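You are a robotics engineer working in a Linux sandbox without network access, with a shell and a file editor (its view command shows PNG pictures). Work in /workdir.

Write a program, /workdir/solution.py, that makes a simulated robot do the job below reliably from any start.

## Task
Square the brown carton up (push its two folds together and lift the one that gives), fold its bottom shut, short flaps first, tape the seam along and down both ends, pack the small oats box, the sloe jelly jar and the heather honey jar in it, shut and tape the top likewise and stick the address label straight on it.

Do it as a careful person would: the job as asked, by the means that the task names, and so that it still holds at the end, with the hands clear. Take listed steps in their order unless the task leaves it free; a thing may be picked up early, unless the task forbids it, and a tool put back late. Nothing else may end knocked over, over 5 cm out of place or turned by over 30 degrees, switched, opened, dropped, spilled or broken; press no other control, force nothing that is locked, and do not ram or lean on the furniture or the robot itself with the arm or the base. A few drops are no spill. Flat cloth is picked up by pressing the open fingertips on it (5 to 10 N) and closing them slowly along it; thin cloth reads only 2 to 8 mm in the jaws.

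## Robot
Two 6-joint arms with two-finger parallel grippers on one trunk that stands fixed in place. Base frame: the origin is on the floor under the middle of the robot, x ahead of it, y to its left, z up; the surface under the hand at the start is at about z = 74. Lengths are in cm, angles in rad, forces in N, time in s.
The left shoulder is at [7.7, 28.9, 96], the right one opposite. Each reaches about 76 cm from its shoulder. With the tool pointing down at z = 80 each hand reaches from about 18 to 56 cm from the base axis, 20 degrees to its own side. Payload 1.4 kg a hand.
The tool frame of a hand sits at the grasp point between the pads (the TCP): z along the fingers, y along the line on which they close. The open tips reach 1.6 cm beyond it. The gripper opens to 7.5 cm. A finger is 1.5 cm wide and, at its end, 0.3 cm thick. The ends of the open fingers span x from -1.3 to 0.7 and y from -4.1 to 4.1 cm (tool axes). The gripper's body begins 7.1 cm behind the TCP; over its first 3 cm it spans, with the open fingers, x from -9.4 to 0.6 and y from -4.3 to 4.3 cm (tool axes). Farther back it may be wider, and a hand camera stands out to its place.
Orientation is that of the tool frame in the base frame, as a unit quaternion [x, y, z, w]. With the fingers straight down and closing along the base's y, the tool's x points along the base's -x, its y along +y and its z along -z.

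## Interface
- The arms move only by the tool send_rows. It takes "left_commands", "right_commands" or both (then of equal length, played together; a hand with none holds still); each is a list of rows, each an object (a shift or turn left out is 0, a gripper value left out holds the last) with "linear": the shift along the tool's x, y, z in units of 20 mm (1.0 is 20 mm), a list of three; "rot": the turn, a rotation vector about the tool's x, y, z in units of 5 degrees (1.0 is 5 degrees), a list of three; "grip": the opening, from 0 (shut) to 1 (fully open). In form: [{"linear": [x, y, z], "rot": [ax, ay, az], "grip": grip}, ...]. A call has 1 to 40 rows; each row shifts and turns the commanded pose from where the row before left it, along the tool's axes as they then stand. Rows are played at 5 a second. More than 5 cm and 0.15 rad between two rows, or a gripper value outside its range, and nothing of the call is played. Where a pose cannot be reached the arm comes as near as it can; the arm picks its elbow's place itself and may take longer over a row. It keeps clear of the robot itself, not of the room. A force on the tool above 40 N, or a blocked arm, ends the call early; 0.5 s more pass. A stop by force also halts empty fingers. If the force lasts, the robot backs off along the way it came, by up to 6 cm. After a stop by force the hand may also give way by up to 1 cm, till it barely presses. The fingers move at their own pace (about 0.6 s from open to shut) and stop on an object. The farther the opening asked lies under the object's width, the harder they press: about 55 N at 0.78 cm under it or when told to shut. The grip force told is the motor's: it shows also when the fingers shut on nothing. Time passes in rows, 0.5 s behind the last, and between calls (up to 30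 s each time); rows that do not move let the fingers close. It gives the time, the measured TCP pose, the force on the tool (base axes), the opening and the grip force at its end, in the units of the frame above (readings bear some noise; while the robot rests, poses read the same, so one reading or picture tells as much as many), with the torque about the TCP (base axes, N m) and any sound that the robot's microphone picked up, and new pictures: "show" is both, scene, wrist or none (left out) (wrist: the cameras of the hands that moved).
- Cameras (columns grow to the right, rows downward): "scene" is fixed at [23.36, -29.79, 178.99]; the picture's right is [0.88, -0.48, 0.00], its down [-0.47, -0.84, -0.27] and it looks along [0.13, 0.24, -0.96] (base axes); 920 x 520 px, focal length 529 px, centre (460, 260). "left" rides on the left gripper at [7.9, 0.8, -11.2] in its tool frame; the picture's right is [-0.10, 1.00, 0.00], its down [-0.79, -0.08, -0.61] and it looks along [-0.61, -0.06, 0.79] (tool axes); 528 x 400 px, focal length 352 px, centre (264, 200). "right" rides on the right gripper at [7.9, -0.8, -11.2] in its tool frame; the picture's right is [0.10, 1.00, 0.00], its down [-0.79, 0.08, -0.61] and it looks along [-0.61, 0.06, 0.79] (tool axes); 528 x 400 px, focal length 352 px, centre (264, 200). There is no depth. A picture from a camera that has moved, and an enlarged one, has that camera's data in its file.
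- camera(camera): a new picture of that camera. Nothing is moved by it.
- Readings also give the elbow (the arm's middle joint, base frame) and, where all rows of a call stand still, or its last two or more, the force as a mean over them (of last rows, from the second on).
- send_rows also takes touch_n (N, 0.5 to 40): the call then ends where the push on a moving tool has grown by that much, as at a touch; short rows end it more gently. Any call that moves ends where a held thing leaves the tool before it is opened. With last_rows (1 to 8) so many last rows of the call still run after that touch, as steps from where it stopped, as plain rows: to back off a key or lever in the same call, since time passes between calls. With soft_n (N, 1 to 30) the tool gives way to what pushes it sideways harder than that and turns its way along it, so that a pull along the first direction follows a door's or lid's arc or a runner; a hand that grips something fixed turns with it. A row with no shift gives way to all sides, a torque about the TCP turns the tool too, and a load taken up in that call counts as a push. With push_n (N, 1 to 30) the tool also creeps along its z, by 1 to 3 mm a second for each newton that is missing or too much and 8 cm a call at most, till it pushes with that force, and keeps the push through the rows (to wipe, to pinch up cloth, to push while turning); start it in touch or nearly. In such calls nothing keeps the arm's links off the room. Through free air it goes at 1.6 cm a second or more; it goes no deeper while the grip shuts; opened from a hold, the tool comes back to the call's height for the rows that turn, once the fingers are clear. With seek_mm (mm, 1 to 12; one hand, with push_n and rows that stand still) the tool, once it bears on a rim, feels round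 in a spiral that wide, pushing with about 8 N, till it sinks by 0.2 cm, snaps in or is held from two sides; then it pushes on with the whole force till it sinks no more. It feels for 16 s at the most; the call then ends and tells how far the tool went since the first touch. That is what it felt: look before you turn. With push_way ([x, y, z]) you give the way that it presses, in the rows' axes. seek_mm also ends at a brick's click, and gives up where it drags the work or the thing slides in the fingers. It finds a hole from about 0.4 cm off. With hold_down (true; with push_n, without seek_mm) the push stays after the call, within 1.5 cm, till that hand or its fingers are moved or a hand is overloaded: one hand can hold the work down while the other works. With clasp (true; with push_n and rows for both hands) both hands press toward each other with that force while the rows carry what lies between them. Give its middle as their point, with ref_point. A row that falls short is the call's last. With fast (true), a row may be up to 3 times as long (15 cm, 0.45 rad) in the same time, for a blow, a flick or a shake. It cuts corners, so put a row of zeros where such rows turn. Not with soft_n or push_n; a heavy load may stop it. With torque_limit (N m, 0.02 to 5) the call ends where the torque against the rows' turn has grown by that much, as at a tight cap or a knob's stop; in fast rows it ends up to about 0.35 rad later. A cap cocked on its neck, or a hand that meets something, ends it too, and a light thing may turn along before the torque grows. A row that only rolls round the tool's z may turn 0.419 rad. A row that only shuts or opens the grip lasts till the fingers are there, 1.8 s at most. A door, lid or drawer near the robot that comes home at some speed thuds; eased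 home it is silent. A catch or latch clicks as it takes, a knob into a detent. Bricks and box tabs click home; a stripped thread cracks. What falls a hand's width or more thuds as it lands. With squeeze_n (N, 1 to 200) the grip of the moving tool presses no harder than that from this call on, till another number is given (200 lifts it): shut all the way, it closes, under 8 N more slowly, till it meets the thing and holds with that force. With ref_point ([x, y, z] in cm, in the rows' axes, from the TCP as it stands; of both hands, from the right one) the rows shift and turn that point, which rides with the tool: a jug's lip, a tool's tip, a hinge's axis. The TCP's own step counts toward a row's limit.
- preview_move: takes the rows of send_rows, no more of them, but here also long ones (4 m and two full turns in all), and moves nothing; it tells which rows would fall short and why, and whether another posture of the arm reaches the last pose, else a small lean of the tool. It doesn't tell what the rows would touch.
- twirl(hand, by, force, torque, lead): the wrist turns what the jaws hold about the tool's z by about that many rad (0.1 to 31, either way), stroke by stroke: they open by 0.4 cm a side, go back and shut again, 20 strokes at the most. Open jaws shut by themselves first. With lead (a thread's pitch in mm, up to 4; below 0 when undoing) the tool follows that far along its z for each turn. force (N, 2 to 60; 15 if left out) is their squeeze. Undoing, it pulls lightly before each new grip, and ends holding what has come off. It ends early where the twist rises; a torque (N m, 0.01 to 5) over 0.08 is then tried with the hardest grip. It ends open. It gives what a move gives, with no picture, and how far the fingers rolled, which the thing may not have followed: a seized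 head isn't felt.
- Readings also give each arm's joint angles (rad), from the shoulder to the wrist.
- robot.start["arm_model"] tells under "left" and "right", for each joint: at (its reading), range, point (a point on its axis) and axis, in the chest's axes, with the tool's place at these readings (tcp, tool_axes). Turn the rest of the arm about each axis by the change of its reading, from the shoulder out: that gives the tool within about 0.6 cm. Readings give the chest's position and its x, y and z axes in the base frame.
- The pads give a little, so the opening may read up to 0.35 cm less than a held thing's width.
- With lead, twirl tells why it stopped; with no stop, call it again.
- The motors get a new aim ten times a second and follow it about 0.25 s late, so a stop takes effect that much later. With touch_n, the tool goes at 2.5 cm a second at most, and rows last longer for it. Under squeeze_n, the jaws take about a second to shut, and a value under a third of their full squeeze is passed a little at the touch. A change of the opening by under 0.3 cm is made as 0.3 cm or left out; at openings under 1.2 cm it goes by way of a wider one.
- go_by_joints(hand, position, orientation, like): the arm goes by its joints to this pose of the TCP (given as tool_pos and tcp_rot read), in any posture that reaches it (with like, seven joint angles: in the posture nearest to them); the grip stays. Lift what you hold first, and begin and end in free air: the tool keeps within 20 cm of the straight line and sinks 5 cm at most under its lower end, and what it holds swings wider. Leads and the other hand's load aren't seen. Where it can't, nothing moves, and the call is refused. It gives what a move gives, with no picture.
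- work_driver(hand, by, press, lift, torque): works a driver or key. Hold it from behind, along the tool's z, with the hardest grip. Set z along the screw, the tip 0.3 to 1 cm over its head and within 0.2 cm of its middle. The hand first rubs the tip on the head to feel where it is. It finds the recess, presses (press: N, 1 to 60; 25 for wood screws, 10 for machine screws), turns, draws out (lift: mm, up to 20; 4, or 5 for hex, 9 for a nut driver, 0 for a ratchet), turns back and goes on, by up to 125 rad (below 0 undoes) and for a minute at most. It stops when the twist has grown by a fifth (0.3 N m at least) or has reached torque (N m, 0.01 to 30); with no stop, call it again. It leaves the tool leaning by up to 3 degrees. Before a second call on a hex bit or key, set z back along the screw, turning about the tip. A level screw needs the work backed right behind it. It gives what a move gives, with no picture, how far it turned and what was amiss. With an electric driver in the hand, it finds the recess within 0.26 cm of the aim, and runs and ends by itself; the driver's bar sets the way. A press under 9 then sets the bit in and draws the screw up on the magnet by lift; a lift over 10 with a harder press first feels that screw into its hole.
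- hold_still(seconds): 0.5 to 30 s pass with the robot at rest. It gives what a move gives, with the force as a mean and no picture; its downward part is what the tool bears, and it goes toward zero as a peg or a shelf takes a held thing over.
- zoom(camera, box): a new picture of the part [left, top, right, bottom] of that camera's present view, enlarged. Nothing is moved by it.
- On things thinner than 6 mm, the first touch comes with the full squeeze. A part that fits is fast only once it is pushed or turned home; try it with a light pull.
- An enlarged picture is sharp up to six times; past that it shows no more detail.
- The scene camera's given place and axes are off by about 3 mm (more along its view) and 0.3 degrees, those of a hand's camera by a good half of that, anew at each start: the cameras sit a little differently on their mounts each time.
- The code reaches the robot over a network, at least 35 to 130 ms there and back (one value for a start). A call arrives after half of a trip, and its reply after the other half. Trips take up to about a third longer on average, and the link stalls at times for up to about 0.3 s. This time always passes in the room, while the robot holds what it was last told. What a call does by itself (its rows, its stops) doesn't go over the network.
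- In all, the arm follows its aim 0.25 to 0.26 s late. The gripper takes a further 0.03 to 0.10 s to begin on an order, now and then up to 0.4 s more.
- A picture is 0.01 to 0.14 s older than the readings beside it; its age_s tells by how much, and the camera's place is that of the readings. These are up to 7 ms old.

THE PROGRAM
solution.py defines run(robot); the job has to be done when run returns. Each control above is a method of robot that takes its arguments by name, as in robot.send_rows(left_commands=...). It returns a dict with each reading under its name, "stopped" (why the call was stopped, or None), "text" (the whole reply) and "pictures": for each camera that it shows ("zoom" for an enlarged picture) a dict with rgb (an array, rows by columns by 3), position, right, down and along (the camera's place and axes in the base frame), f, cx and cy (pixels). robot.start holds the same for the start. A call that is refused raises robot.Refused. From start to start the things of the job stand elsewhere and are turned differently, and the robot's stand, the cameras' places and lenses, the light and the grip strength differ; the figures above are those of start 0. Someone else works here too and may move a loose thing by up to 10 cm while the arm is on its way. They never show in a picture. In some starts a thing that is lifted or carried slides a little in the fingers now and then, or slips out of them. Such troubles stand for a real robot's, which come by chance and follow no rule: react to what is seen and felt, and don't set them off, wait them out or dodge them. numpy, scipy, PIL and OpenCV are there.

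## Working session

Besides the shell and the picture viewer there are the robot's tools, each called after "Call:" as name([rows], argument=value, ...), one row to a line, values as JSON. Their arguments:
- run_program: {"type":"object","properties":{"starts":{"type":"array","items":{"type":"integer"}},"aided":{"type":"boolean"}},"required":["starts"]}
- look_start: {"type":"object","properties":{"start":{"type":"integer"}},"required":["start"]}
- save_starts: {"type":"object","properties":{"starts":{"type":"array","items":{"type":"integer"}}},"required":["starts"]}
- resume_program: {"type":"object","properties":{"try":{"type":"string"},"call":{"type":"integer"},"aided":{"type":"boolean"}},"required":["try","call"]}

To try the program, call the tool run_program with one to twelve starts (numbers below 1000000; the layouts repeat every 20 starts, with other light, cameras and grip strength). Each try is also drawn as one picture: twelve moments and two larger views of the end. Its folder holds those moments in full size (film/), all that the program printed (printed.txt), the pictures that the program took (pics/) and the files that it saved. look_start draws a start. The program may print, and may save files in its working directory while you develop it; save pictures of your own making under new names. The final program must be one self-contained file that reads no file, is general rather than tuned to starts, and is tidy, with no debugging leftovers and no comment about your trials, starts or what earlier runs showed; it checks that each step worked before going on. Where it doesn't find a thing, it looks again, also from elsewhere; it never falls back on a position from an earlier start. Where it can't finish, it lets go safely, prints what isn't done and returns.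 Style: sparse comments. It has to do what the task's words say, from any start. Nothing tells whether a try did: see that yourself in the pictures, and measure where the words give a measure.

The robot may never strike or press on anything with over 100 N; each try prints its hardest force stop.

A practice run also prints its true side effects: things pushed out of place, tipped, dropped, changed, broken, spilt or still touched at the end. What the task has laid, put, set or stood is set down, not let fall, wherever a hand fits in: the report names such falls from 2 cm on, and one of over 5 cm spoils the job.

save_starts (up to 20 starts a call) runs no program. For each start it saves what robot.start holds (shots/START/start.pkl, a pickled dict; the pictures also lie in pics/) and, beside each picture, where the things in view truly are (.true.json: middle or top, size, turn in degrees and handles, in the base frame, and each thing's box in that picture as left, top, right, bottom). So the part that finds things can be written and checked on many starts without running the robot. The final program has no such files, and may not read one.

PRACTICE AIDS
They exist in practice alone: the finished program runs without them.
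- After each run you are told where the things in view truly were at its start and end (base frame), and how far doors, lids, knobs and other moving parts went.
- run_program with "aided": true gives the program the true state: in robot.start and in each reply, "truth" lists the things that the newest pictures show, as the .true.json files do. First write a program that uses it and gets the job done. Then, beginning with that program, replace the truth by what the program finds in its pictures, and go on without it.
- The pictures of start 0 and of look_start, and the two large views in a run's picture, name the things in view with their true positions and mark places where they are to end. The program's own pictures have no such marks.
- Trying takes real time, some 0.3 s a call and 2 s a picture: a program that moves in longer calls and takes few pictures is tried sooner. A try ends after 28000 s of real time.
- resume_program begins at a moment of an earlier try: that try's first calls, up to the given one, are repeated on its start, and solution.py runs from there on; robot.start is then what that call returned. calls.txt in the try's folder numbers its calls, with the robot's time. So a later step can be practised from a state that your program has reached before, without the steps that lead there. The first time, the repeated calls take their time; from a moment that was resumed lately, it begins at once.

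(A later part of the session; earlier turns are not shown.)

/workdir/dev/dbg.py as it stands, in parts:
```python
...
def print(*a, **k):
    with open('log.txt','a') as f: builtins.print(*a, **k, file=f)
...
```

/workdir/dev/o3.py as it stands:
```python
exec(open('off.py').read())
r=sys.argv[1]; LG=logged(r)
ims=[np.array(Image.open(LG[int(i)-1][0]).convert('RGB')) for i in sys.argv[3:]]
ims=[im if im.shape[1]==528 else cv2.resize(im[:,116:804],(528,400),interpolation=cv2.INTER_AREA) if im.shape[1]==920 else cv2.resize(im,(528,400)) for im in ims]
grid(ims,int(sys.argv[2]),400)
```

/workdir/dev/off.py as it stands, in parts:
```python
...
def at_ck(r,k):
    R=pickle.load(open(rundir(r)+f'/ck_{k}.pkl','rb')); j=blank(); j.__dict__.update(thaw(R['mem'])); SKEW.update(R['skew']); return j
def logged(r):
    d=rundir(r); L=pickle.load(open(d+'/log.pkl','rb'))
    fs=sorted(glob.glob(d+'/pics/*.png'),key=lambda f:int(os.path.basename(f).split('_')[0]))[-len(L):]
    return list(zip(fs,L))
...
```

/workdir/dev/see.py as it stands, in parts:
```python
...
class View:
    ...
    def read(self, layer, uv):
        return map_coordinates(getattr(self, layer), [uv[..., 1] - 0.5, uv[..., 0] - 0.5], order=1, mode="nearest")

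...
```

```bash
cd /workdir/dev; cat rig.py body.py
```

```text
# ---------------------------------------------------------------- motion

DOWN = axes(-Z, x=-X)
OPENING = 7.5


class Failed(Exception):
    """The job can't be finished."""


class Amiss(Exception):
    """A step went wrong and may be tried anew."""


class Rig:
    """Keeps both arms' commanded poses and turns waypoints into rows."""

    def __init__(self, robot):
        self.robot, self.last = robot, robot.start
        SKEW.update(dict.fromkeys(SIDE, AS_READ))
        self.aim = {h: self.at(h) for h in SIDE}

    def reading(self, hand):
        return pose(self.last[hand + "_tool_pos"], Rotation.from_quat(self.last[hand + "_tcp_rot"]).as_matrix())

    def at(self, hand):
        return as_true(hand, self.reading(hand))

    def force(self, hand):  #D
        return vec(*self.last[hand + "_contact_force"])  #D

    def miss(self, hand, goal):
        """The way from the fingertips to where they would be in this pose."""
        return apply(goal, TIP) - apply(self.at(hand), TIP)

    def width(self, hand):
        return self.last[hand + "_width"]

    def play(self, paths, grips=None, **options):
        """Plays one pose a row for each hand. Tells whether all were within reach."""
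        n = max(len(p) for p in paths.values())
        paths = {h: [self.aim[h]] + [ease(h, T, spare=0.015) for T in list(p) + [p[-1]] * (n - len(p))] for h, p in paths.items()}
        paths = {h: [as_read(h, T) for T in p] for h, p in paths.items()}
        parts = [max(math.ceil(max(np.divide(gap(p[i], p[i + 1]), (4.95, 0.149))) + 1e-9) for p in paths.values()) for i in range(n)]
        source = [i for i, m in enumerate(parts) for _ in range(m)]
        paths = {h: p[:1] + [blend(p[i], p[i + 1], (k + 1) / m) for i, m in enumerate(parts) for k in range(m)] for h, p in paths.items()}
        n = len(source)
        for first in range(0, n, 40):
            call = {}
            for h, path in paths.items():
                rows = []
                for i in range(first, min(first + 40, n)):
                    step = inv(path[i]) @ path[i + 1]
                    row = {"linear": (step[:3, 3] / 2).tolist(), "rot": (rotvec(step[:3, :3]) / rad(5)).tolist()}
                    if grips and grips.get(h) is not None:
                        g = grips[h][min(source[i], len(grips[h]) - 1)] if np.ndim(grips[h]) else grips[h]
                        row["grip"] = float(np.clip(g / OPENING, 0, 1))
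                    rows.append(row)
                call[h + "_commands"] = rows
            self.last = self.robot.send_rows(**call, **options)
            stop = self.last["stopped"] or ("out of reach" if "out of reach" in self.last["text"] else None)
            for h, path in paths.items():
                part = path[first:first + 41]
                self.aim[h] = as_true(h, self.nearest(h, part) if stop else part[-1])
            if "commanded pose is now the measured one" in self.last["text"]:
                self.aim = {h: self.at(h) for h in SIDE}
            if stop: print('   ! stop', self.last['time'], str(stop)[:110], [l[:150] for l in self.last['text'].split('\n') if 'reach' in l or 'leant' in l][:1])  #D
            if 'heard' in self.last['text']: print('   ~', [l for l in self.last['text'].split('\n') if 'heard' in l])  #D
            if self.last["stopped"]:
                raise Amiss(self.last["stopped"])
            if stop:
                return False
        return True

    def nearest(self, hand, path):
        here = self.reading(hand)
        fine = [blend(a, b, s) for a, b in zip(path, path[1:]) for s in np.linspace(0, 1, 11)]
        return min(fine, key=lambda T: gap(T, here)[0] + 5 * gap(T, here)[1])

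    def move(self, left=None, right=None, speed=15.0, spin=0.6, grips=None, rest=0, **options):
        """Straight moves through waypoints; with both hands, their legs are played together."""
        ways = {h: [w] if np.ndim(w) == 2 else list(w) for h, w in (("left", left), ("right", right)) if w is not None}
        legs = max(len(w) for w in ways.values())
        paths, at = {h: [] for h in ways}, dict(self.aim)
        for k in range(legs):
            to = {h: w[min(k, len(w) - 1)] for h, w in ways.items()}
            n = max(max(gap(at[h], to[h])[0] / min(speed / 5, 4.9), gap(at[h], to[h])[1] / min(spin / 5, 0.147)) for h in ways)
            n = max(1, math.ceil(n - 1e-6))
            for h in ways:
                paths[h] += [blend(at[h], to[h], (i + 1) / n) for i in range(n)]
            at.update(to)
        for h in paths:
            paths[h] += [paths[h][-1]] * rest
        return self.play(paths, grips, **options)

    def go(self, hand, way, grip=None, **options):
        return self.move(**{hand: way}, grips={hand: grip}, **options)

    def by_joints(self, hand, way, speed):
        """Rows that follow the joints' straight way through the waypoints."""
        qs = [np.clip(solve(hand, T)[0], LOW, HIGH) for T in way]
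        fine = [blend(way[0], chain(hand, qs[0])[0], s) for s in np.linspace(0, 1, 21)]
        fine += [chain(hand, a + (b - a) * s)[0] for a, b in zip(qs, qs[1:]) for s in np.linspace(0, 1, 101)]
        path, at = [], way[0]
        for T, after in zip(fine, fine[1:]):
            d, a = gap(at, after)
            if d > speed / 5 or a > 0.14:
                path.append(T)
                at = T
        return path + [fine[-1]]

    def jaws(self, hand, opening, **options):
        return self.play({hand: [self.aim[hand]] * 2}, {hand: opening}, **options)

    def shift(self, hand, by, **options):
        return self.go(hand, pose(by) @ self.aim[hand], **options)

    def settle(self, hand, goal, tries=2, within=0.2):
        """Takes up the lag of the soft joints."""
        for _ in range(tries):
            here = self.at(hand)
            d, a = gap(here, goal)
            if d < within and a < 0.02:
                break
            aim = self.aim[hand]
            self.go(hand, pose(aim[:3, 3] + goal[:3, 3] - here[:3, 3], goal[:3, :3] @ here[:3, :3].T @ aim[:3, :3]))

    def picture(self, camera, box=None):
        if box is None:
            return self.robot.camera(camera=camera)["pictures"][camera]
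        return self.robot.zoom(camera=camera, box=[int(round(b)) for b in box])["pictures"]["zoom"]


def project(pic, p):
    d = np.asarray(p, float) - pic["position"]
    depth = d @ pic["along"]
    return np.stack([pic["cx"] + pic["f"] * (d @ pic["right"]) / depth, pic["cy"] + pic["f"] * (d @ pic["down"]) / depth], -1)


def ray(pic, uv):
    uv = np.asarray(uv, float)
    return (pic["along"] + (uv[..., :1] - pic["cx"]) / pic["f"] * pic["right"] + (uv[..., 1:] - pic["cy"]) / pic["f"] * pic["down"])


def on_level(pic, uv, z):
    d = ray(pic, uv)
    return pic["position"] + d * (z - pic["position"][2]) / d[..., 2:]


def mount(hand):
    s = SIDE[hand]
    return vec(7.9, 0.8 * s, -11.2), axes(vec(-0.61, -0.06 * s, 0.79), x=vec(-0.10 * s, 1, 0))


STIFF = vec(80, 80, 80, 10, 10, 10)
YIELD = 8.2  # an arm that lies much farther off its aim counts as blocked


def tip(p, R, at=TIP):
    """Tool pose that has its point `at` on p."""
    return pose(np.asarray(p, float) - R @ at, R)


def pushing(hand, T, *loads):
    """The aim that brings the soft arm to T while it exerts these (force, tool point) loads."""
    q = solve(hand, T)[0]
    here, near = chain(hand, q)[0], [chain(hand, q + 1e-4 * d)[0] for d in np.eye(6)]
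    torque = np.zeros(6)
    for load in loads:
        force, at = load if isinstance(load, tuple) else (load, TIP)
        torque += [(apply(N, at) - apply(here, at)) @ force / 1e-2 for N in near]
    bent = lambda share: chain(hand, np.clip(q + share * torque / STIFF, LOW + 0.02, HIGH - 0.02))[0]
    return bent(YIELD / max(YIELD, gap(here, bent(1))[0]))


# ---------------------------------------------------------------- room to move

FINGER = vec((-0.3, 0.15, 1.2, 0.4), (-0.3, 0.3, 0.0, 0.6), (-1.8, 0.3, -0.4, 0.6), (-0.2, 0.6, -1.8, 0.8), (-2.2, 0.6, -2.2, 0.8),
             (-4.2, 0.7, -2.4, 0.8), (-0.6, 1.2, -4.0, 1.2), (-3.4, 1.2, -4.4, 1.2), (-6.2, 1.2, -4.2, 1.2),
             (-0.9, 1.6, -6.0, 1.6), (-4.4, 1.6, -6.0, 1.6), (-7.9, 1.6, -6.0, 1.6))
PALM = vec(*[(x, y, -7.9, 1.3) for x in (-8.4, -4.4, -0.4) for y in (-3.3, 0, 3.3)],
           *[(-4.4, 0, z, 3.0) for z in (-10.5, -13.5, -16.7)], (1.5, 0, -12.5, 1.5), (5, 0, -13, 1.5), (8.6, 0, -12.1, 2.2))
TIPS, LINKS = 10, 15


def balls(hand, T, opening=0.0, load=(), joints=None):
    """Rows of centre and radius: the fingertips first, then the hand, what it holds, and the arm."""
    one = FINGER + vec(0, opening / 2, 0, 0)
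    local = np.vstack([np.stack([one, one * vec(1, -1, 1, 1)], 1).reshape(-1, 4), PALM, np.reshape(load, (-1, 4))])
    shoulder, elbow, wrist, motor = joints or chain(hand, solve(hand, T)[0])[1]
    arm = np.vstack([motor, (wrist + apply(T, (-OFFSET, 0, -HAND))) / 2, np.linspace(wrist, elbow, 6), np.linspace(elbow, shoulder, 7)])
    return np.column_stack([np.vstack([apply(T, local[:, :3]), arm]), np.r_[local[:, 3], [3.6] * 8, [4.1] * 6, 5.5]])


def block(T, size, rounding=0.0):
    return inv(T), np.asarray(size, float) / 2 - rounding, rounding


def clearance(cloud, blocks):
    least = 99.0
    for back, half, rounding in blocks:
        d = np.abs(apply(back, cloud[:, :3])) - half
        least = min(least, (np.linalg.norm(np.maximum(d, 0), axis=1) + np.minimum(d.max(1), 0) - cloud[:, 3]).min() - rounding)
    return least


def apart(one, other):
    return (np.linalg.norm(one[:, None, :3] - other[:, :3], axis=2) - one[:, None, 3] - other[:, 3]).min()


def between(one, other):
    """Room between the two arms, whose links the robot keeps farther apart than its hands."""
    return apart(*(cloud + np.outer(cloud[:, 3] > 3.5, (0, 0, 0, 0.9)) for cloud in (one, other))) - 1.0


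BODY = pose((-4, 0, 55.4)), vec(40, 80, 60)
STAND, MAST = block(pose((-4, 0, 56.5)), (44.4, 87.2, 60)), block(pose((-3, 0, 120)), (22, 26, 80))


def margin(hand, T, blocks=(), opening=0.0, load=(), worked=(), other=None):
    """Least room in cm to the joints' ends, the robot, the table and the blocks; the fingertips may touch `worked`."""
    q, room = solve(hand, T)
    if room < -0.02:
        return 30 * room
    joints = chain(hand, q)[1]
    cloud = balls(hand, T, opening, load, joints)
    return min(30 * room, clearance(cloud[:-7], [STAND, MAST, *blocks]), apart(cloud[:-12], cloud[-7:]),
               1.0 + (cloud[TIPS:, 2] - cloud[TIPS:, 3]).min() - TABLE, 1.0 + clearance(cloud[TIPS:], worked),
               99 if other is None else between(cloud, other))


# ---------------------------------------------------------------- the carton

LONG, SHORT, BOARD, FLAP = 11.0, 7.5, 0.35, 7.5
HINGE = {"front": 5.08, "back": 5.08, "left": 4.62, "right": 4.62}


class Carton:
    """Its frame has x along the front wall, y from there inward and z toward the end that is worked on."""

    def __init__(self, T, angle=math.pi / 2, flaps=None, lower=None):
        self.T, self.angle = T, angle
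        self.flaps = dict(flaps or dict.fromkeys(HINGE, 0.0))
        self.lower = dict(lower or dict.fromkeys(HINGE, 0.0))
        self.a, self.b, self.u, self.o = T[:3].T

    def but(self, T=None, angle=None, **flaps):
        return Carton(self.T if T is None else T, self.angle if angle is None else angle, {**self.flaps, **flaps}, self.lower)

    def wall(self, name):
        """Middle of the wall's inner face, the way along it, its inward normal and half its length."""
        s = self.a * math.cos(self.angle) + self.b * math.sin(self.angle)
        m = np.cross(s, self.u)
        return {"front": (self.o - SHORT * s, self.a, self.b, LONG), "back": (self.o + SHORT * s, self.a, -self.b, LONG),
                "left": (self.o - LONG * self.a, s, m, SHORT), "right": (self.o + LONG * self.a, s, -m, SHORT)}[name]

    def panels(self):
        """Frame (x along, y toward the free edge, z outward) and size of each wall and flap."""
        found = {}
        for name, h in HINGE.items():
            middle, along, inward, half = self.wall(name)
            parts = {name: (middle, self.u, -inward, 2 * h)}
            for key, up, f in ((name + " flap", self.u, self.flaps[name]), (name + " lower", -self.u, self.lower[name])):
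                way = up * math.cos(f) + inward * math.sin(f)
                parts[key] = middle + h * up + FLAP / 2 * way, way, up * math.sin(f) - inward * math.cos(f), FLAP
            for key, (p, way, out, width) in parts.items():
                found[key] = pose(p + BOARD / 2 * out, np.column_stack([along, way, out])), vec(2 * half, width, BOARD)
        return found

    def blocks(self, *skip):
        return [block(*panel) for name, panel in self.panels().items() if name not in skip]

    def cloud(self):
        grid = vec(*[(x, y, 0) for x in np.linspace(-0.5, 0.5, 6) for y in (-0.5, 0, 0.5)])
        points = np.vstack([apply(T, grid * size) for T, size in self.panels().values()])
        return np.column_stack([points, np.full(len(points), 0.2)])


def level(way):
    way = unit(np.asarray(way) * [1, 1, 0])
    return way, np.cross(Z, way)


def heading(angle):
    return vec(math.cos(angle), math.sin(angle), 0)


def azimuth(way):
    return math.atan2(way[1], way[0])


def lying(front, yaw, angle):
    """The carton on its front wall, whose middle is over this spot, with its bottom toward the robot."""
    a, n = level(heading(yaw))
    o = vec(front[0], front[1], TABLE + BOARD) + SHORT * (a * math.cos(angle) + Z * math.sin(angle))
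    return Carton(pose(o, np.column_stack([a, Z, -n])), angle)


def standing(spot, yaw, height, angle=math.pi / 2):
    return Carton(pose((spot[0], spot[1], TABLE + height), turn(Z, yaw)), angle)
```

```bash
cd /workdir/dev; cat dbg.py | head -150; ls /workdir/runs/140_start82; tail -22 /workdir/runs/140_start82/calls.txt | cut -c1-170
```

```text
import pickle, os, builtins, traceback, time as _time
np.set_printoptions(precision=2, suppress=True, linewidth=200, legacy='1.25')
QUIET = False
def print(*a, **k):
    with open('log.txt','a') as f: builtins.print(*a, **k, file=f)
say = builtins.print
def show(rig, tag, hands=('left','right')):
    if QUIET: return
    s = f"[{rig.last['time']:.1f}] {tag}"
    for h in hands:
        T, C = rig.at(h), rig.aim[h]
        s += f" | {h[0]} {np.round(T[:3,3],1)} e{np.round(T[:3,3]-C[:3,3],1)} r{deg(gap(T,C)[1]):.1f} F{np.round(rig.force(h)).astype(int)} w{rig.width(h):.2f}"
    if rig.last['stopped']: s += ' STOP ' + rig.last['stopped'][:110]
    return print('  ',s)
    t = rig.last['text']
    for line in t.split('\n'):
        if not (line.startswith(('time','left_','right_','chest','left joints','right joints','stopped'))): s += ' // ' + line[:200]
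    print(s)
LOG = []
def _pic(self, camera, box=None):
    r = self.robot.camera(camera=camera) if box is None else self.robot.zoom(camera=camera, box=[int(round(b)) for b in box])
    self._truth = r.get('truth') or []
    LOG.append({'cam':camera,'truth':self._truth,'left':self.at('left'),'right':self.at('right'),'aim':dict(self.aim),'last':{k:v for k,v in self.last.items() if k!='pictures'}})
    LOG[-1]['skew']=dict(SKEW); LOG[-1]['carton']=freeze(self.carton)
    return r['pictures'][camera if box is None else 'zoom']
Rig.picture = _pic
RESUME = None; TRIES = {}
class Counting:
    def __init__(s, robot, n=0):
        s.r, s.n, s.start, s.Refused = robot, n, robot.start, robot.Refused
    def __getattr__(s, name):
        f = getattr(s.r, name)
        def g(**k):
            out = f(**k); s.n += 1
            return out
        return g
def gun_true(g, guess):
    def res(x):
        R=Rotation.from_rotvec(x).as_matrix()@guess[:3,:3]
        h=np.array(g['handles'][0]); c=np.array(g['centre'])
        half=np.abs(R[2])@vec(30.7,12.5,5.8)/2
        return np.r_[(R@vec(9.4,1.65,0)-(c-h))/0.1, wrap(math.atan2(R[1,0],R[0,0])-rad(g['yaw']))*57/0.4*math.hypot(R[0,0],R[1,0]), (deg(math.acos(np.clip(R[2,2],-1,1)))-g['tilt'])/0.4, (2*half-(g['foot_top_z'][1]-g['foot_top_z'][0]))/0.1]
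    s=least_squares(res,np.zeros(3)+1e-3)
    return pose(g['handles'][0],Rotation.from_rotvec(s.x).as_matrix()@guess[:3,:3])
def carton_true(rig):
    """frame (a: left to right, b: front to back, c) and wall angle from the truth of the newest picture"""
    T = {t['name'][13:]:t for t in rig._truth if t['name'].startswith('brown carton')}
    th = [t['now'] if k != 'back wall' else 180-t['now'] for k,t in T.items() if k.endswith('wall')]
    def parts(x):
        a, b, c = Rotation.from_rotvec(x[3:6]).as_matrix().T; c = -c
        s = a*math.cos(x[6]) + b*math.sin(x[6]); m = a*math.sin(x[6]) - b*math.cos(x[6])
        W = {'front':(-7.5*s,-b,5.08),'back':(7.5*s,b,5.08),'left':(-11*a,-m,4.62),'right':(11*a,m,4.62)}
        out = []
        for k,t in T.items():
            w = k.split()
            if k == '': out.append(x[:3]+W['front'][0]+0.175*W['front'][1]-t['centre'])
            elif k.endswith('wall'): out.append(x[:3]+W[w[0]][0]+0.175*W[w[0]][1]-t['centre'])
            elif k.endswith('flap'):
                up = c if w[1]=='top' else -c; o,nrm,h = W[w[0]]; f = rad(t['now'])
                out.append(x[:3]+o+h*up+3.8*(up*math.cos(f)-nrm*math.sin(f))+0.175*(nrm*math.cos(f)+up*math.sin(f))-t['centre'])
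        return np.r_[np.concatenate(out), [10*(x[6]-rad(v)) for v in th]]
    best = min((least_squares(parts, np.r_[40,-20,82,r,1.3]) for r in Rotation.random(6,random_state=1).as_rotvec()), key=lambda s:s.cost)
    a, b, c = Rotation.from_rotvec(best.x[3:6]).as_matrix().T
    flaps = {k.split()[0][0].replace('b','k')+k.split()[1][0].upper():t['now'] for k,t in T.items() if k.endswith('flap')}
    if 0: print(f"   o{np.round(best.x[:3],1)} yaw{deg(math.atan2(a[1],a[0])):.0f} {np.round(-c,2) if abs(c[2])<0.999 else ''} th{deg(best.x[6]):.1f}", ' '.join(f'{k}={v:.0f}' for k,v in sorted(flaps.items(), key=lambda kv:kv[0][::-1]) if abs(v)>3.5))
    return best.x[:3], a, b, -c, best.x[6], flaps
def freeze(x):
    if isinstance(x, Carton): return ('CARTON', x.T, x.angle, x.flaps, x.lower)
    if isinstance(x, list) and x and isinstance(x[0], Carton): return [freeze(v) for v in x]
    if isinstance(x, dict): return {k:freeze(v) for k,v in x.items() if k!='rgb'}
    return x
def thaw(x):
    if isinstance(x, tuple) and len(x)==5 and isinstance(x[0],str) and x[0]=='CARTON': return Carton(*x[1:])
    if isinstance(x, list) and x and isinstance(x[0], tuple) and isinstance(x[0][0], str): return [thaw(v) for v in x]
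    if isinstance(x, dict): return {k:thaw(v) for k,v in x.items()}
    return x
def why(hand, T, blocks=(), opening=0.0, load=(), worked=(), other=None):
    q, room = solve(hand, T); joints = chain(hand, q)[1]; cloud = balls(hand, T, opening, load, joints)
    upper = np.column_stack([np.linspace(joints[0], joints[1], 8), [4.1] * 8])
    d = {'j%d'%np.argmin(np.minimum(q-LOW,HIGH-q)) if room>=np.minimum(q-LOW,HIGH-q).min()-1e-9 else 'reach':30*room, 'stand':clearance(cloud[:-7],[STAND,MAST]), 'self':apart(cloud[:-12],cloud[-7:]), 'worked':1+clearance(cloud[TIPS:],worked), 'other':99 if other is None else between(cloud,other),
         'table':1.0 + (cloud[TIPS:, 2] - cloud[TIPS:, 3]).min() - TABLE}
    for i,b in enumerate(blocks): d['b(%d,%d)'%tuple(inv(b[0])[:2,3])] = clearance(cloud,[b])
    k = min(d,key=d.get); return f'{k}:{d[k]:.1f}'


def true_carton(truth, guess):
    class R: _truth = truth
    o,a,b,c,th,fl = carton_true(R)
    cands=[]
    for end,other,u in (('B','T',-c),('T','B',c)):
        for sa in (1,-1):
            bb=np.cross(u,sa*a); sb=np.sign(bb@b)
            names=dict(zip('lr',('left','right')[::sa])); names.update(zip('fk',('front','back')[::int(sb)]))
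            cands.append(Carton(pose(o,np.column_stack([sa*a,bb,u])), th if sa*sb>0 else math.pi-th, {n:rad(fl.get(names_k+end,np.nan)) for n in HINGE for names_k in [[k for k,v in names.items() if v==n][0]]}, {n:rad(fl.get(k+other,np.nan)) for k,n in names.items()}))
    return min(cands,key=lambda k:gap(k.T,guess.T)[1])
def newest(n=3):
    return list({t['name']:t for l in LOG[-n:] if l['last']['time']==LOG[-1]['last']['time'] for t in l['truth']}.values())
def _report(self, c, shares, doubt):
    s=f"   look#{len(LOG)} {''.join((v.hand or 's')[0] for v in self.views)} {np.round(shares,2)} d{doubt:.2f}"
    T=newest()
    if c and sum(t['name'].startswith('brown carton') for t in T)>3:
        t=true_carton(T,c); F=lambda k:' '.join(f'{deg(v):.0f}' for v in k.flaps.values())
        s+=f" o{t.o.round(1)} yaw{deg(azimuth(t.a)):.0f} th{deg(t.angle):.0f} err{(c.o-t.o)[:2].round(1)} {deg(gap(c.T,t.T)[1]):.0f} th{deg(c.angle-t.angle):.0f} flaps {F(t)} / {F(c)}"
        if max(abs(np.nan_to_num(v)-c.lower[k])*(v==v) for k,v in t.lower.items())>0.15: s+=' lower '+' '.join(f'{k[0]}{deg(v):.0f}' for k,v in t.lower.items())
    print(s)
NAMES={'label':'address label','sloe':'sloe jelly jar','honey':'heather honey jar','oats':'small oats box','gun':'red tape gun'}
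def _thing(self, name, x, k):
    for t in newest():
        if t['name']==NAMES[name]:
            p=(t.get('handles') or [t['centre']])[0]
            print(f"   found {name} k{k} {spot.last:.2f} true{np.round(p,1)} yaw{t['yaw']} tilt{t['tilt']} err{(x[:2]-p[:2]).round(1)} {deg(wrap(x[2]-rad(t['yaw']+90*(name=='label')),math.pi))*(name not in('sloe','honey')):.0f}")
def _gun(self, roller):
    s=f"   roller {roller.round(1)}"
    if PEEK:
        self.picture('scene'); T=newest(1); g=[t for t in T if t['name']=='red tape gun']
        if g and sum(t['name'].startswith('brown carton') for t in T)>3:
            c=true_carton(T,self.carton); G=gun_true(g[0],self.at('right')@inv(self.held['right'][1]))
            s+=f" true {apply(inv(c.T)@G,ROLLER-2.9*Z).round(1)} carton {(inv(self.carton.T)@c.T)[:2,3].round(1)}"
    print(s)
def _peek(self):
    self.views_of(self.carton.o+8*Z,40,[]); self.picture('left'); self.picture('right'); t=true_carton(newest(),self.carton); B=inv(t.T)
    print(f"   peek#{len(LOG)} o{t.o.round(1)} yaw{deg(azimuth(t.a)):.0f} u{t.u[:2].round(2)} th{deg(t.angle):.1f}",' '.join(f'{deg(v):.0f}' for v in t.flaps.values()),*[f"{h[0]}{apply(B@self.at(h),TIP).round(1)}" for h in SIDE])
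Job.peek=_peek
PEEK=False
Job.report, Job.report_thing, Job.report_gun = _report, _thing, _gun
def ck(job, k):
    mem={n:v for n,v in job.__dict__.items() if n not in ('robot','_truth','views')}
    pickle.dump({'n':job.robot.n,'k':k,'skew':dict(SKEW),'mem':freeze(mem)}, open(f'ck_{k}.pkl','wb'))
def drive(robot, until=99):
    job = Job(Counting(robot, RESUME['n'] if RESUME else 0)) if not RESUME else Job.__new__(Job)
    if RESUME:
        job.__dict__.update(thaw(RESUME['mem'])); job.robot=Counting(robot, RESUME['n']); SKEW.update(RESUME['skew']); job.__dict__.setdefault('missed',[]); job.scene['rgb']=np.zeros((520,920,3),np.uint8)
    steps, t0 = job.steps(), _time.time()
    try:
        for k in range(RESUME['k'] if RESUME else 0, min(until,len(steps))):
            ck(job,k); print(f'-- ck {k} call {job.robot.n} real {_time.time()-t0:.0f}')
            job.attempt(*steps[k][1:], **TRIES)
        k+=1; ck(job,k); say('reached', k)
    except Failed as e: say('FAILED', k, steps[k][0], e); print('FAILED',e)
    except Exception: say('CRASH', k, traceback.format_exc()[-700:])
    pickle.dump(LOG, open('log.pkl','wb'))
    return job
calls.txt
ck_0.pkl
ck_1.pkl
film
film.png
log.pkl
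log.txt
pics
printed.txt
solution.py
62 87.4 s send_rows
63 89.4 s send_rows
64 89.5 s camera
65 90.9 s send_rows
66 91.7 s send_rows
67 92.8 s send_rows
68 94.0 s send_rows
69 95.2 s send_rows
70 96.5 s send_rows
71 96.6 s zoom
72 96.7 s camera
73 98.2 s send_rows
74 98.2 s zoom
75 98.3 s camera
76 99.5 s send_rows
77 99.6 s camera
78 99.7 s camera
79 99.7 s camera
80 103.7 s send_rows
81 103.8 s camera
82 103.9 s camera
83 104.0 s camera
```

```bash
cd /workdir/dev; cat > t1.py <<'E'
exec(open('off.py').read())
LG=logged('140_start82')
for i,(f,l) in enumerate(LG[-16:]):
    T={t['name']:t for t in l['truth']}
    print(len(LG)-16+i+1,l['cam'],round(l['last']['time'],1),l['left'][:3,3].round(1),l['left'][:3,2].round(2),l['left'][:3,1].round(2),[(n[:6],np.round(t['centre'],1).tolist(),t['tilt'],t['yaw']) for n,t in T.items() if 'honey' in n or 'oats' in n])
E
python3 t1.py; sed -n 50,64p /workdir/runs/140_start82/calls.txt
```

```text
27 left 71.2 [26.8 17.8 86.4] [-0.14  0.23 -0.96] [ 0.86  0.51 -0.  ] [('small ', [28.6, 32.1, 75.8], 0, -26.0), ('heathe', [35.9, 7.0, 77.1], 0, -150.0)]
28 scene 77.9 [27.5 17.  85.6] [-0.15  0.25 -0.96] [ 0.87  0.5  -0.01] [('small ', [28.6, 32.1, 75.8], 0, -26.0), ('heathe', [35.9, 7.0, 77.1], 0, -150.0)]
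29 left 77.9 [27.5 17.  85.6] [-0.15  0.25 -0.96] [ 0.87  0.5  -0.01] [('small ', [28.6, 32.1, 75.8], 0, -26.0), ('heathe', [35.9, 7.0, 77.1], 0, -150.0)]
30 scene 79.8 [34.5  7.7 86.5] [ 0.    0.01 -1.  ] [0.51 0.86 0.01] [('small ', [28.6, 32.1, 75.8], 0, -26.0), ('heathe', [35.9, 7.0, 77.1], 0, -150.0)]
31 left 79.8 [34.5  7.7 86.5] [ 0.    0.01 -1.  ] [0.51 0.86 0.01] [('small ', [28.6, 32.1, 75.8], 0, -26.0), ('heathe', [35.9, 7.0, 77.1], 0, -150.0)]
32 left 89.4 [32.  27.5 86.9] [ 0.01  0.   -1.  ] [0.34 0.94 0.  ] [('small ', [28.6, 32.1, 75.8], 0, -26.0), ('heathe', [33.6, 27.6, 84.9], 1, -140.0)]
33 scene 96.5 [30.9 27.7 85.7] [-0.02 -0.   -1.  ] [ 0.34  0.94 -0.01] [('small ', [26.3, 33.4, 75.8], 0, -30.0), ('heathe', [35.8, 26.6, 76.6], 90, -118.0)]
34 left 96.5 [30.9 27.7 85.7] [-0.02 -0.   -1.  ] [ 0.34  0.94 -0.01] [('small ', [26.3, 33.4, 75.8], 0, -30.0), ('heathe', [35.8, 26.6, 76.6], 90, -118.0)]
35 scene 98.2 [28.5 32.5 91.2] [ 0.09 -0.28 -0.96] [ 0.22  0.94 -0.25] [('small ', [26.3, 33.4, 75.8], 0, -30.0), ('heathe', [35.8, 26.6, 76.6], 90, -118.0)]
36 left 98.2 [28.5 32.5 91.2] [ 0.09 -0.28 -0.96] [ 0.22  0.94 -0.25] [('small ', [26.3, 33.4, 75.8], 0, -30.0), ('heathe', [35.8, 26.6, 76.6], 90, -118.0)]
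37 scene 99.5 [24.7 35.4 97.5] [ 0.07 -0.28 -0.96] [ 0.21  0.94 -0.27] [('small ', [26.3, 33.4, 75.8], 0, -30.0), ('heathe', [35.8, 26.6, 76.6], 90, -118.0)]
38 left 99.5 [24.7 35.4 97.5] [ 0.07 -0.28 -0.96] [ 0.21  0.94 -0.27] [('small ', [26.3, 33.4, 75.8], 0, -30.0), ('heathe', [35.8, 26.6, 76.6], 90, -118.0)]
39 right 99.5 [24.7 35.4 97.5] [ 0.07 -0.28 -0.96] [ 0.21  0.94 -0.27] [('small ', [26.3, 33.4, 75.8], 0, -30.0), ('heathe', [35.8, 26.6, 76.6], 90, -118.0)]
40 scene 103.7 [ 22.2  31.9 107.1] [ 0.5   0.08 -0.86] [ 0.76 -0.51  0.39] [('small ', [26.3, 33.4, 75.8], 0, -30.0), ('heathe', [35.8, 26.6, 76.6], 90, -118.0)]
41 left 103.7 [ 22.2  31.9 107.1] [ 0.5   0.08 -0.86] [ 0.76 -0.51  0.39] [('small ', [26.3, 33.4, 75.8], 0, -30.0), ('heathe', [35.8, 26.6, 76.6], 90, -118.0)]
42 right 103.7 [ 22.2  31.9 107.1] [ 0.5   0.08 -0.86] [ 0.76 -0.51  0.39] [('small ', [26.3, 33.4, 75.8], 0, -30.0), ('heathe', [35.8, 26.6, 76.6], 90, -118.0)]
50 76.5 s send_rows
51 77.9 s send_rows
52 77.9 s zoom
53 78.0 s camera
54 79.8 s send_rows
55 79.8 s zoom
56 79.9 s camera
57 80.9 s send_rows
58 81.7 s send_rows
59 82.9 s send_rows
60 83.6 s send_rows
61 85.8 s send_rows
62 87.4 s send_rows
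63 89.4 s send_rows
64 89.5 s camera
```

```bash
cd /workdir/dev; cat > t1.py <<'E'
exec(open('off.py').read())
j=at_ck('140_start82',1); print(j.places)
LG=logged('140_start82')
for i,(f,l) in enumerate(LG[:30]):
    T={t['name']:t for t in l['truth']}
    print(i+1,l['cam'],round(l['last']['time'],1),[(n[:6],np.round(t['centre'],1).tolist(),t['yaw']) for n,t in T.items() if 'oats' in n])
E
python3 t1.py
```

```text
{'leaflet': array([ 57.21, -12.36,  -0.06]), 'label': array([43.69, 21.42, -0.32]), 'gun': array([ 30.67, -60.27,   0.43]), 'oats': array([ 68.02, -32.76,  -0.06]), 'honey': array([35.25,  7.15,  0.  ]), 'sloe': array([21.08, 11.94,  0.  ])}
1 scene 3.7 [('small ', [28.6, 32.1, 75.8], -26.0)]
2 left 3.7 [('small ', [28.6, 32.1, 75.8], -26.0)]
3 right 3.7 [('small ', [28.6, 32.1, 75.8], -26.0)]
4 left 7.7 [('small ', [28.6, 32.1, 75.8], -26.0)]
5 right 7.7 [('small ', [28.6, 32.1, 75.8], -26.0)]
6 left 13.9 [('small ', [28.6, 32.1, 75.8], -26.0)]
7 right 13.9 [('small ', [28.6, 32.1, 75.8], -26.0)]
8 left 27.1 [('small ', [28.6, 32.1, 75.8], -26.0)]
9 right 27.1 [('small ', [28.6, 32.1, 75.8], -26.0)]
10 left 31.1 [('small ', [28.6, 32.1, 75.8], -26.0)]
11 right 31.1 [('small ', [28.6, 32.1, 75.8], -26.0)]
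12 left 37.8 [('small ', [28.6, 32.1, 75.8], -26.0)]
13 right 37.8 [('small ', [28.6, 32.1, 75.8], -26.0)]
14 scene 41.6 [('small ', [28.6, 32.1, 75.8], -26.0)]
15 left 41.6 [('small ', [28.6, 32.1, 75.8], -26.0)]
16 right 41.6 [('small ', [28.6, 32.1, 75.8], -26.0)]
17 scene 48.9 [('small ', [28.6, 32.1, 75.8], -26.0)]
18 left 48.9 [('small ', [28.6, 32.1, 75.8], -26.0)]
19 right 48.9 [('small ', [28.6, 32.1, 75.8], -26.0)]
20 scene 48.9 [('small ', [28.6, 32.1, 75.8], -26.0)]
21 left 48.9 [('small ', [28.6, 32.1, 75.8], -26.0)]
22 scene 54.5 [('small ', [28.6, 32.1, 75.8], -26.0)]
23 left 54.5 [('small ', [28.6, 32.1, 75.8], -26.0)]
24 right 54.5 [('small ', [28.6, 32.1, 75.8], -26.0)]
25 scene 61.4 [('small ', [28.6, 32.1, 75.8], -26.0)]
26 left 61.4 [('small ', [28.6, 32.1, 75.8], -26.0)]
27 left 71.2 [('small ', [28.6, 32.1, 75.8], -26.0)]
28 scene 77.9 [('small ', [28.6, 32.1, 75.8], -26.0)]
29 left 77.9 [('small ', [28.6, 32.1, 75.8], -26.0)]
30 scene 79.8 [('small ', [28.6, 32.1, 75.8], -26.0)]
```

```bash
cd /workdir/dev; cat see.py
```

```text
# ---------------------------------------------------------------- seeing

def ramp(value, low, high):
    return np.clip((value - low) / (high - low), 0, 1)


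def pixels(pic, step=1):
    v, u = np.mgrid[0:pic["rgb"].shape[0]:step, 0:pic["rgb"].shape[1]:step]
    return np.stack([u, v], -1) + 0.5


def table_top(pic):
    """Log colours of the pixels where the table must be."""
    uv = pixels(pic, 3)
    x, y, _ = np.moveaxis(on_level(pic, uv, TABLE), -1, 0)
    log = np.log(cv2.blur(pic["rgb"].astype(np.float32), (5, 5))[::3, ::3] + 1)
    return log[(x > 30) & (x < 78) & (y > -70) & (y < 35) & (ray(pic, uv)[..., 2] < 0) & (log[..., 1] > 4.1) & (log[..., 1] < 5.3)]


def table_colour(pics):
    log = np.vstack([table_top(pic) for pic in pics])
    warm = log[:, 0] - log[:, 2]
    return np.median(log[warm < np.percentile(warm, 20) + 0.1], 0)


def corners(frame, size):
    return apply(frame, vec(*itertools.product((-0.5, 0.5), repeat=3)) * size)


class View:
    """A picture with its colours measured against the table's, and how far each pixel sees before the robot hides it."""

    def __init__(self, pic, grey, hiding):
        self.pic, self.eye = pic, pic["position"]
        top = table_top(pic) - grey
        plain = top[np.ptp(top, axis=1) < 0.1, 1]
        grey = grey + (np.median(plain) if len(plain) > 1500 else 0)
        log = np.log(cv2.GaussianBlur(pic["rgb"].astype(np.float32), (0, 0), 0.8) / np.exp(grey).astype(np.float32) + 0.05)
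        light, red, yellow = log[..., 1], log[..., 0] - log[..., 1], log[..., 1] - log[..., 2]
        self.light, self.warm, self.brown = light, red + yellow, ramp(red + yellow, 0.12, 0.55)
        self.scarlet = ramp(red - 0.6 * yellow, 0.3, 0.7)
        self.gold = ramp(yellow - 1.5 * red, 0.05, 0.3) * ramp(light, -0.1, 0.15) * ramp(yellow, 0.15, 0.35)
        self.white = ramp(light, 0.2, 0.45) * ramp(red + yellow, 0.4, 0.2)
        self.packet = np.maximum(self.white, ramp(-red - yellow, 0.35, 0.7))
        self.rim = np.maximum(self.white, self.brown)
        self.cover = np.full(light.shape, 999, np.float32)
        depths = (hiding[:, :3] - self.eye) @ pic["along"]
        for (*centre, r), depth in sorted(zip(hiding.tolist(), depths), key=lambda ball: -ball[1]):
            if depth > r + 1:
                wide = pic["f"] * r * np.linalg.norm(centre - self.eye) / depth ** 2
                cv2.circle(self.cover, project(pic, centre).astype(int).tolist(), int(wide + 1), float(depth - r), -1)

    def hide(self, parts, grow=1.0, ahead=3):
        for frame, size in parts:
            points = corners(frame, size + 2 * grow)
            depth = ((points - self.eye) @ self.pic["along"]).min()
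            if depth > 2:
                mask = cv2.fillConvexPoly(np.zeros(self.cover.shape, np.uint8), cv2.convexHull(project(self.pic, points).astype(np.int32)), 1)
                self.cover[(mask > 0) & (self.cover > depth - ahead)] = depth - ahead

    def read(self, layer, uv):
        return map_coordinates(getattr(self, layer), [uv[..., 1] - 0.5, uv[..., 0] - 0.5], order=1, mode="nearest")

    def clear(self, uv, depth, border=3):
        """Whether these pixels are in the picture and show what lies at that depth."""
        within = np.clip(uv, border, vec(*self.cover.shape[::-1]) - border)
        return (within == uv).all(-1) & (depth > 4) & (self.cover[within[..., 1].astype(int), within[..., 0].astype(int)] > depth)

    def cast(self, uv, frames, sizes):
        """Depth of the first box behind each pixel, and which it is (-1: none)."""
        d = ray(self.pic, uv) @ frames[:, :3, :3] + 1e-9
        o = np.einsum("nj,njk->nk", self.eye - frames[:, :3, 3], frames[:, :3, :3])[:, None]
        middle, half = -o / d, sizes[:, None] / 2 / np.abs(d)
        near, far = (middle - half).max(-1), (middle + half).min(-1)
        depth = np.where((near < far) & (near > 0), near, np.inf)
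        return depth.min(0), np.where(np.isfinite(depth.min(0)), depth.argmin(0), -1)

    def outline(self, frames, sizes):
        """Places on the boxes' common outline: box, place on it, pixel, outward normal and pixels to a cm."""
        box, local, way = [], [], []
        for i, size in enumerate(sizes):
            for k in np.flatnonzero(size > 1):
                for signs in itertools.product((-0.5, 0.5), repeat=2):
                    for s in (np.arange(n := int(size[k] / 1.2)) + 0.5) / n - 0.5:
                        box.append(i), local.append((*signs[:k], s, *signs[k:]) * size), way.append(frames[i, :3, k])
        box, local = np.array(box), np.array(local)
        p = placed(frames[box], local)
        depth = np.maximum((p - self.eye) @ self.pic["along"], 1)
        uv, scale = project(self.pic, p), self.pic["f"] / depth
        normal = (project(self.pic, p + 0.1 * np.array(way)) - uv) @ vec((0, 1), (-1, 0))
        length = np.linalg.norm(normal, axis=1)
        normal /= length[:, None] + 1e-9
        empty = lambda cm, keep: self.cast((uv + cm * scale[:, None] * normal)[keep], frames, sizes)[1] < 0
        keep = np.flatnonzero((length > 0.03 * scale) & self.clear(uv, depth))
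        one, other = empty(0.03, keep), empty(-0.03, keep)
        normal[keep[other]] *= -1
        keep = keep[one != other]
        keep = keep[empty(0.6, keep)]
        keep = keep[~empty(-0.5, keep)]
        return box[keep], local[keep], uv[keep], normal[keep], scale[keep]

    def steps(self, layer, uv, normal, scale, reach):
        """How far out, in cm, the layer steps down best, and by how much."""
        cm = np.linspace(-reach - 0.5, reach + 0.5, 61)
        along = uv[:, None] + (scale[:, None] * cm)[..., None] * normal[:, None]
        n = max(2, round(0.45 / (cm[1] - cm[0])))
        taper = np.arange(n, 0, -1) / (n * (n + 1) / 2)
        fall = correlate1d(self.read(layer, along), np.r_[taper[::-1], 0, -taper], axis=1, mode="nearest")
        best = (fall - 0.3 * (cm / (reach + 0.5)) ** 2).argmax(1).clip(1, 59)
        a, b, c = (fall[np.arange(len(uv)), best + k] for k in (-1, 0, 1))
        return cm[best] + (cm[1] - cm[0]) * np.clip((c - a) / (2 * np.maximum(2 * b - a - c, 1e-3)), -1, 1), b


def placed(frames, local):
    return np.einsum("nij,nj->ni", frames[:, :3, :3], local) + frames[:, :3, 3]


def boxes(parts):
    return tuple(np.array(column) for column in zip(*parts))


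def fit(views, shape, start, spread, layer, reaches=(3, 2, 1.2, 0.7, 0.4), expected=None, warp=None):
    """Moves the boxes that shape(x) gives onto the outlines in the views; warp(x, view) is what a view has amiss.
    Gives x, how uncertain it is and the share of the outline that was met."""
    x, expected, prior = np.array(start, float), start if expected is None else expected, np.diag(1 / np.square(spread))
    for reach in reaches:
        xs = np.vstack([x, x + 1e-3 * np.eye(len(x))])
        shapes = [boxes(shape(one)) for one in xs]
        J, miss, strength = [], [], []
        for view in views:
            frames, *nudged = [warp(one, view) @ F if warp else F for one, (F, _) in zip(xs, shapes)]
            box, local, uv, normal, scale = view.outline(frames, shapes[0][1])
            off, fall = view.steps(layer, uv, normal, scale, reach)
            J.append(np.column_stack([((project(view.pic, placed(F[box], local)) - uv) * normal).sum(1) / scale / 1e-3 for F in nudged]))
            miss.append(off), strength.append(ramp(fall, 0.15, 0.5))
        J, miss, strength = np.vstack(J), np.concatenate(miss), np.concatenate(strength)
        step = np.zeros(len(x))
        for width in reach * vec(1, 0.6, 0.4, 0.3):
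            weight = strength / (1 + ((miss - J @ step) / width) ** 2) ** 2 / (0.25 + reach / 3) ** 2
            doubt = np.linalg.inv(J.T @ (weight[:, None] * J) + prior)
            step = doubt @ (J.T @ (weight * miss) + prior @ (expected - x))
        x += step
    return x, np.sqrt(np.diag(doubt)), (strength * (np.abs(miss - J @ step) < 0.25)).sum() / (len(miss) + 3)


def chart(views, layer, xs, ys, z):
    """The layer as seen from above at this height, and where it is known."""
    points = np.stack([*np.meshgrid(xs, ys, indexing="ij"), np.full((len(xs), len(ys)), z)], -1)
    total, weight = np.zeros((2, len(xs), len(ys)))
    for view in views:
        uv, depth = np.nan_to_num(project(view.pic, points)), (points - view.eye) @ view.pic["along"]
        trust = view.clear(uv, depth) * np.minimum(view.pic["f"] / np.maximum(depth, 1), 10) * (view.eye[2] - z) / np.linalg.norm(points - view.eye, axis=-1)
        total, weight = total + trust * view.read(layer, uv), weight + trust
    return (total / (weight + 1e-6)).astype(np.float32), (weight > 0).astype(np.float32)


def footprint(parts, yaw, cell, n):
    mask = np.zeros((2 * n + 1,) * 2, np.uint8)
    for part in parts:
        drawn = (corners(*part) @ turn(Z, yaw).T)[:, 1::-1] / cell + n
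        cv2.fillConvexPoly(mask, cv2.convexHull(np.round(16 * drawn).astype(np.int32)), 1, shift=4)
    return mask


def search(views, layer, parts, area, yaws, blind=()):
    """By how much the level parts stand out from what is round them (but for `blind`), at their best places and turns."""
    points = np.vstack([corners(*part) for part in parts])
    radius = np.linalg.norm(points[:, :2], axis=1).max()
    cell, ring = (0.5, 1.5) if radius < 18 else (1.0, 2.0)
    n = int((radius + ring) / cell) + 1
    xs, ys = (np.arange(low - n * cell, high + n * cell, cell) for low, high in area)
    seen, known = chart(views, layer, xs, ys, TABLE + points[:, 2].mean())
    mean = lambda mask, least: np.divide(*(np.maximum(cv2.filter2D(a, -1, mask / mask.sum()), b) for a, b in ((seen, 0), (known, least))))
    scores = []
    for yaw in np.radians(yaws):
        inside = footprint(parts, yaw, cell, n)
        away = cv2.distanceTransform(1 - inside, cv2.DIST_L2, 3) * cell
        scores.append((mean(inside, 0.7) - mean((away > cell) & (away <= cell + ring) & (footprint(blind, yaw, cell, n) == 0), 0.3))[n:-n, n:-n])
    score, turns = np.max(scores, 0), np.argmax(scores, 0)
    for _ in range(3):
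        i, j = np.unravel_index(score.argmax(), score.shape)
        yield score[i, j], vec(xs[n + i], ys[n + j], rad(yaws[turns[i, j]]))
        score[max(0, i - n // 2):i + n // 2, max(0, j - n // 2):j + n // 2] = -1


def disc(centre, across, height):
    return [(pose(centre, turn(Z, rad(a))), vec(across, 0.27 * across, height)) for a in range(0, 180, 30)]


def on_table(x):
    return pose((x[0], x[1], TABLE), turn(Z, x[2]))


def lay(x, parts):
    return [(on_table(x) @ frame, size) for frame, size in parts]


def slab(centre, size):
    return [(pose(centre), vec(*size))]


def table_edge(views, axis, outward):
    """Where the table's pale rim begins along these places on an axis, or None."""
    spans = [np.arange(36, 70, 1.0), np.arange(-65, 30, 1.0)]
    spans[axis] = outward
    seen, known = (np.moveaxis(a, axis, 0) for a in chart(views, "rim", *spans, TABLE))
    both = known[4:] * known[:-4]
    share = ((seen[4:] - seen[:-4]).clip(0) * both).sum(1) / np.maximum(both.sum(1), 15)
    return spans[axis][4 + np.argmax(share > 0.3)] if share.max() > 0.3 else None


# The layer that shows a thing, its parts in that layer, the turns to try, and the room that it takes.
SHEET = pose(R=turn(Y, rad(20))) @ pose((0, 0, 14.1))
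HANDLE = slab((0.6, 0.2, 2.9), (12.4, 2.4, 2.4))
JAR = slab((0, 0, 3.1), (5.2, 5.2, 6.2))
LOOKS = {
    "leaflet": ("white", slab((3, 0, 0), (6, 42, 0.1)), range(-40, 41, 5), [(SHEET @ pose(X), vec(2, 42, 28.2))]),
    "label": ("white", slab((0, 0, 7.5), (11.4, 7.6, 0.02)), range(-90, 90, 6),
              slab((2.6, 0, 3.7), (11.8, 12, 7.4)) + slab((0, 0, 7.5), (11.4, 7.6, 0.2))),
    "gun": ("scarlet", HANDLE + disc((13, 2.8, 5.5), 7.4, 0.1), range(0, 360, 6),
            HANDLE + disc((13, 2.8, 2.9), 10.7, 5.8) + slab((20, -2, 2.9), (9, 6, 5.8))),
    "flat": ("brown", slab((7.5, 0, 0.45), (37.2, 25.0, 0.9)), range(-150, -29, 4), []),
    "sloe": ("scarlet", disc((0, 0, 5.7), 4.6, 1.0), [0], JAR),
    "honey": ("gold", disc((0, 0, 5.7), 4.6, 1.0), [0], JAR),
    "oats": ("packet", slab((0, 0, 1.8), (9, 5, 3.6)), range(0, 180, 10), slab((0, 0, 1.8), (9, 5, 3.6))),
}
EVERYWHERE = (16, 84), (-82, 42)


def spot(views, name, area=EVERYWHERE):
    """Place and turn of a thing on the table, or None."""
    layer, parts, yaws, _ = LOOKS[name]
    outline, blind = ([(SHEET, vec(0.1, 42, 28.2))], slab((14, 0, 0), (20, 60, 1))) if name == "leaflet" else (parts, ())
    best = 0.1, None
    for score, x in search(views, layer, parts, area, yaws, blind):
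        if score > max(0.35, best[0]):
            x, doubt, share = fit(views, lambda x: lay(x, outline), x, (2, 2, 0.2 if len(yaws) > 1 else 1e-3), layer, (2, 1.2, 0.7, 0.4))
            if score * share > best[0] and (doubt < (0.5, 0.5, 0.06)).all():
                best = score * share, x
    spot.last = best[0]  #D
    return best[1]
```

```bash
cd /workdir/dev; python3 o3.py 140_start82 2 1 2 3 17; echo ok
```

```text
ok
```

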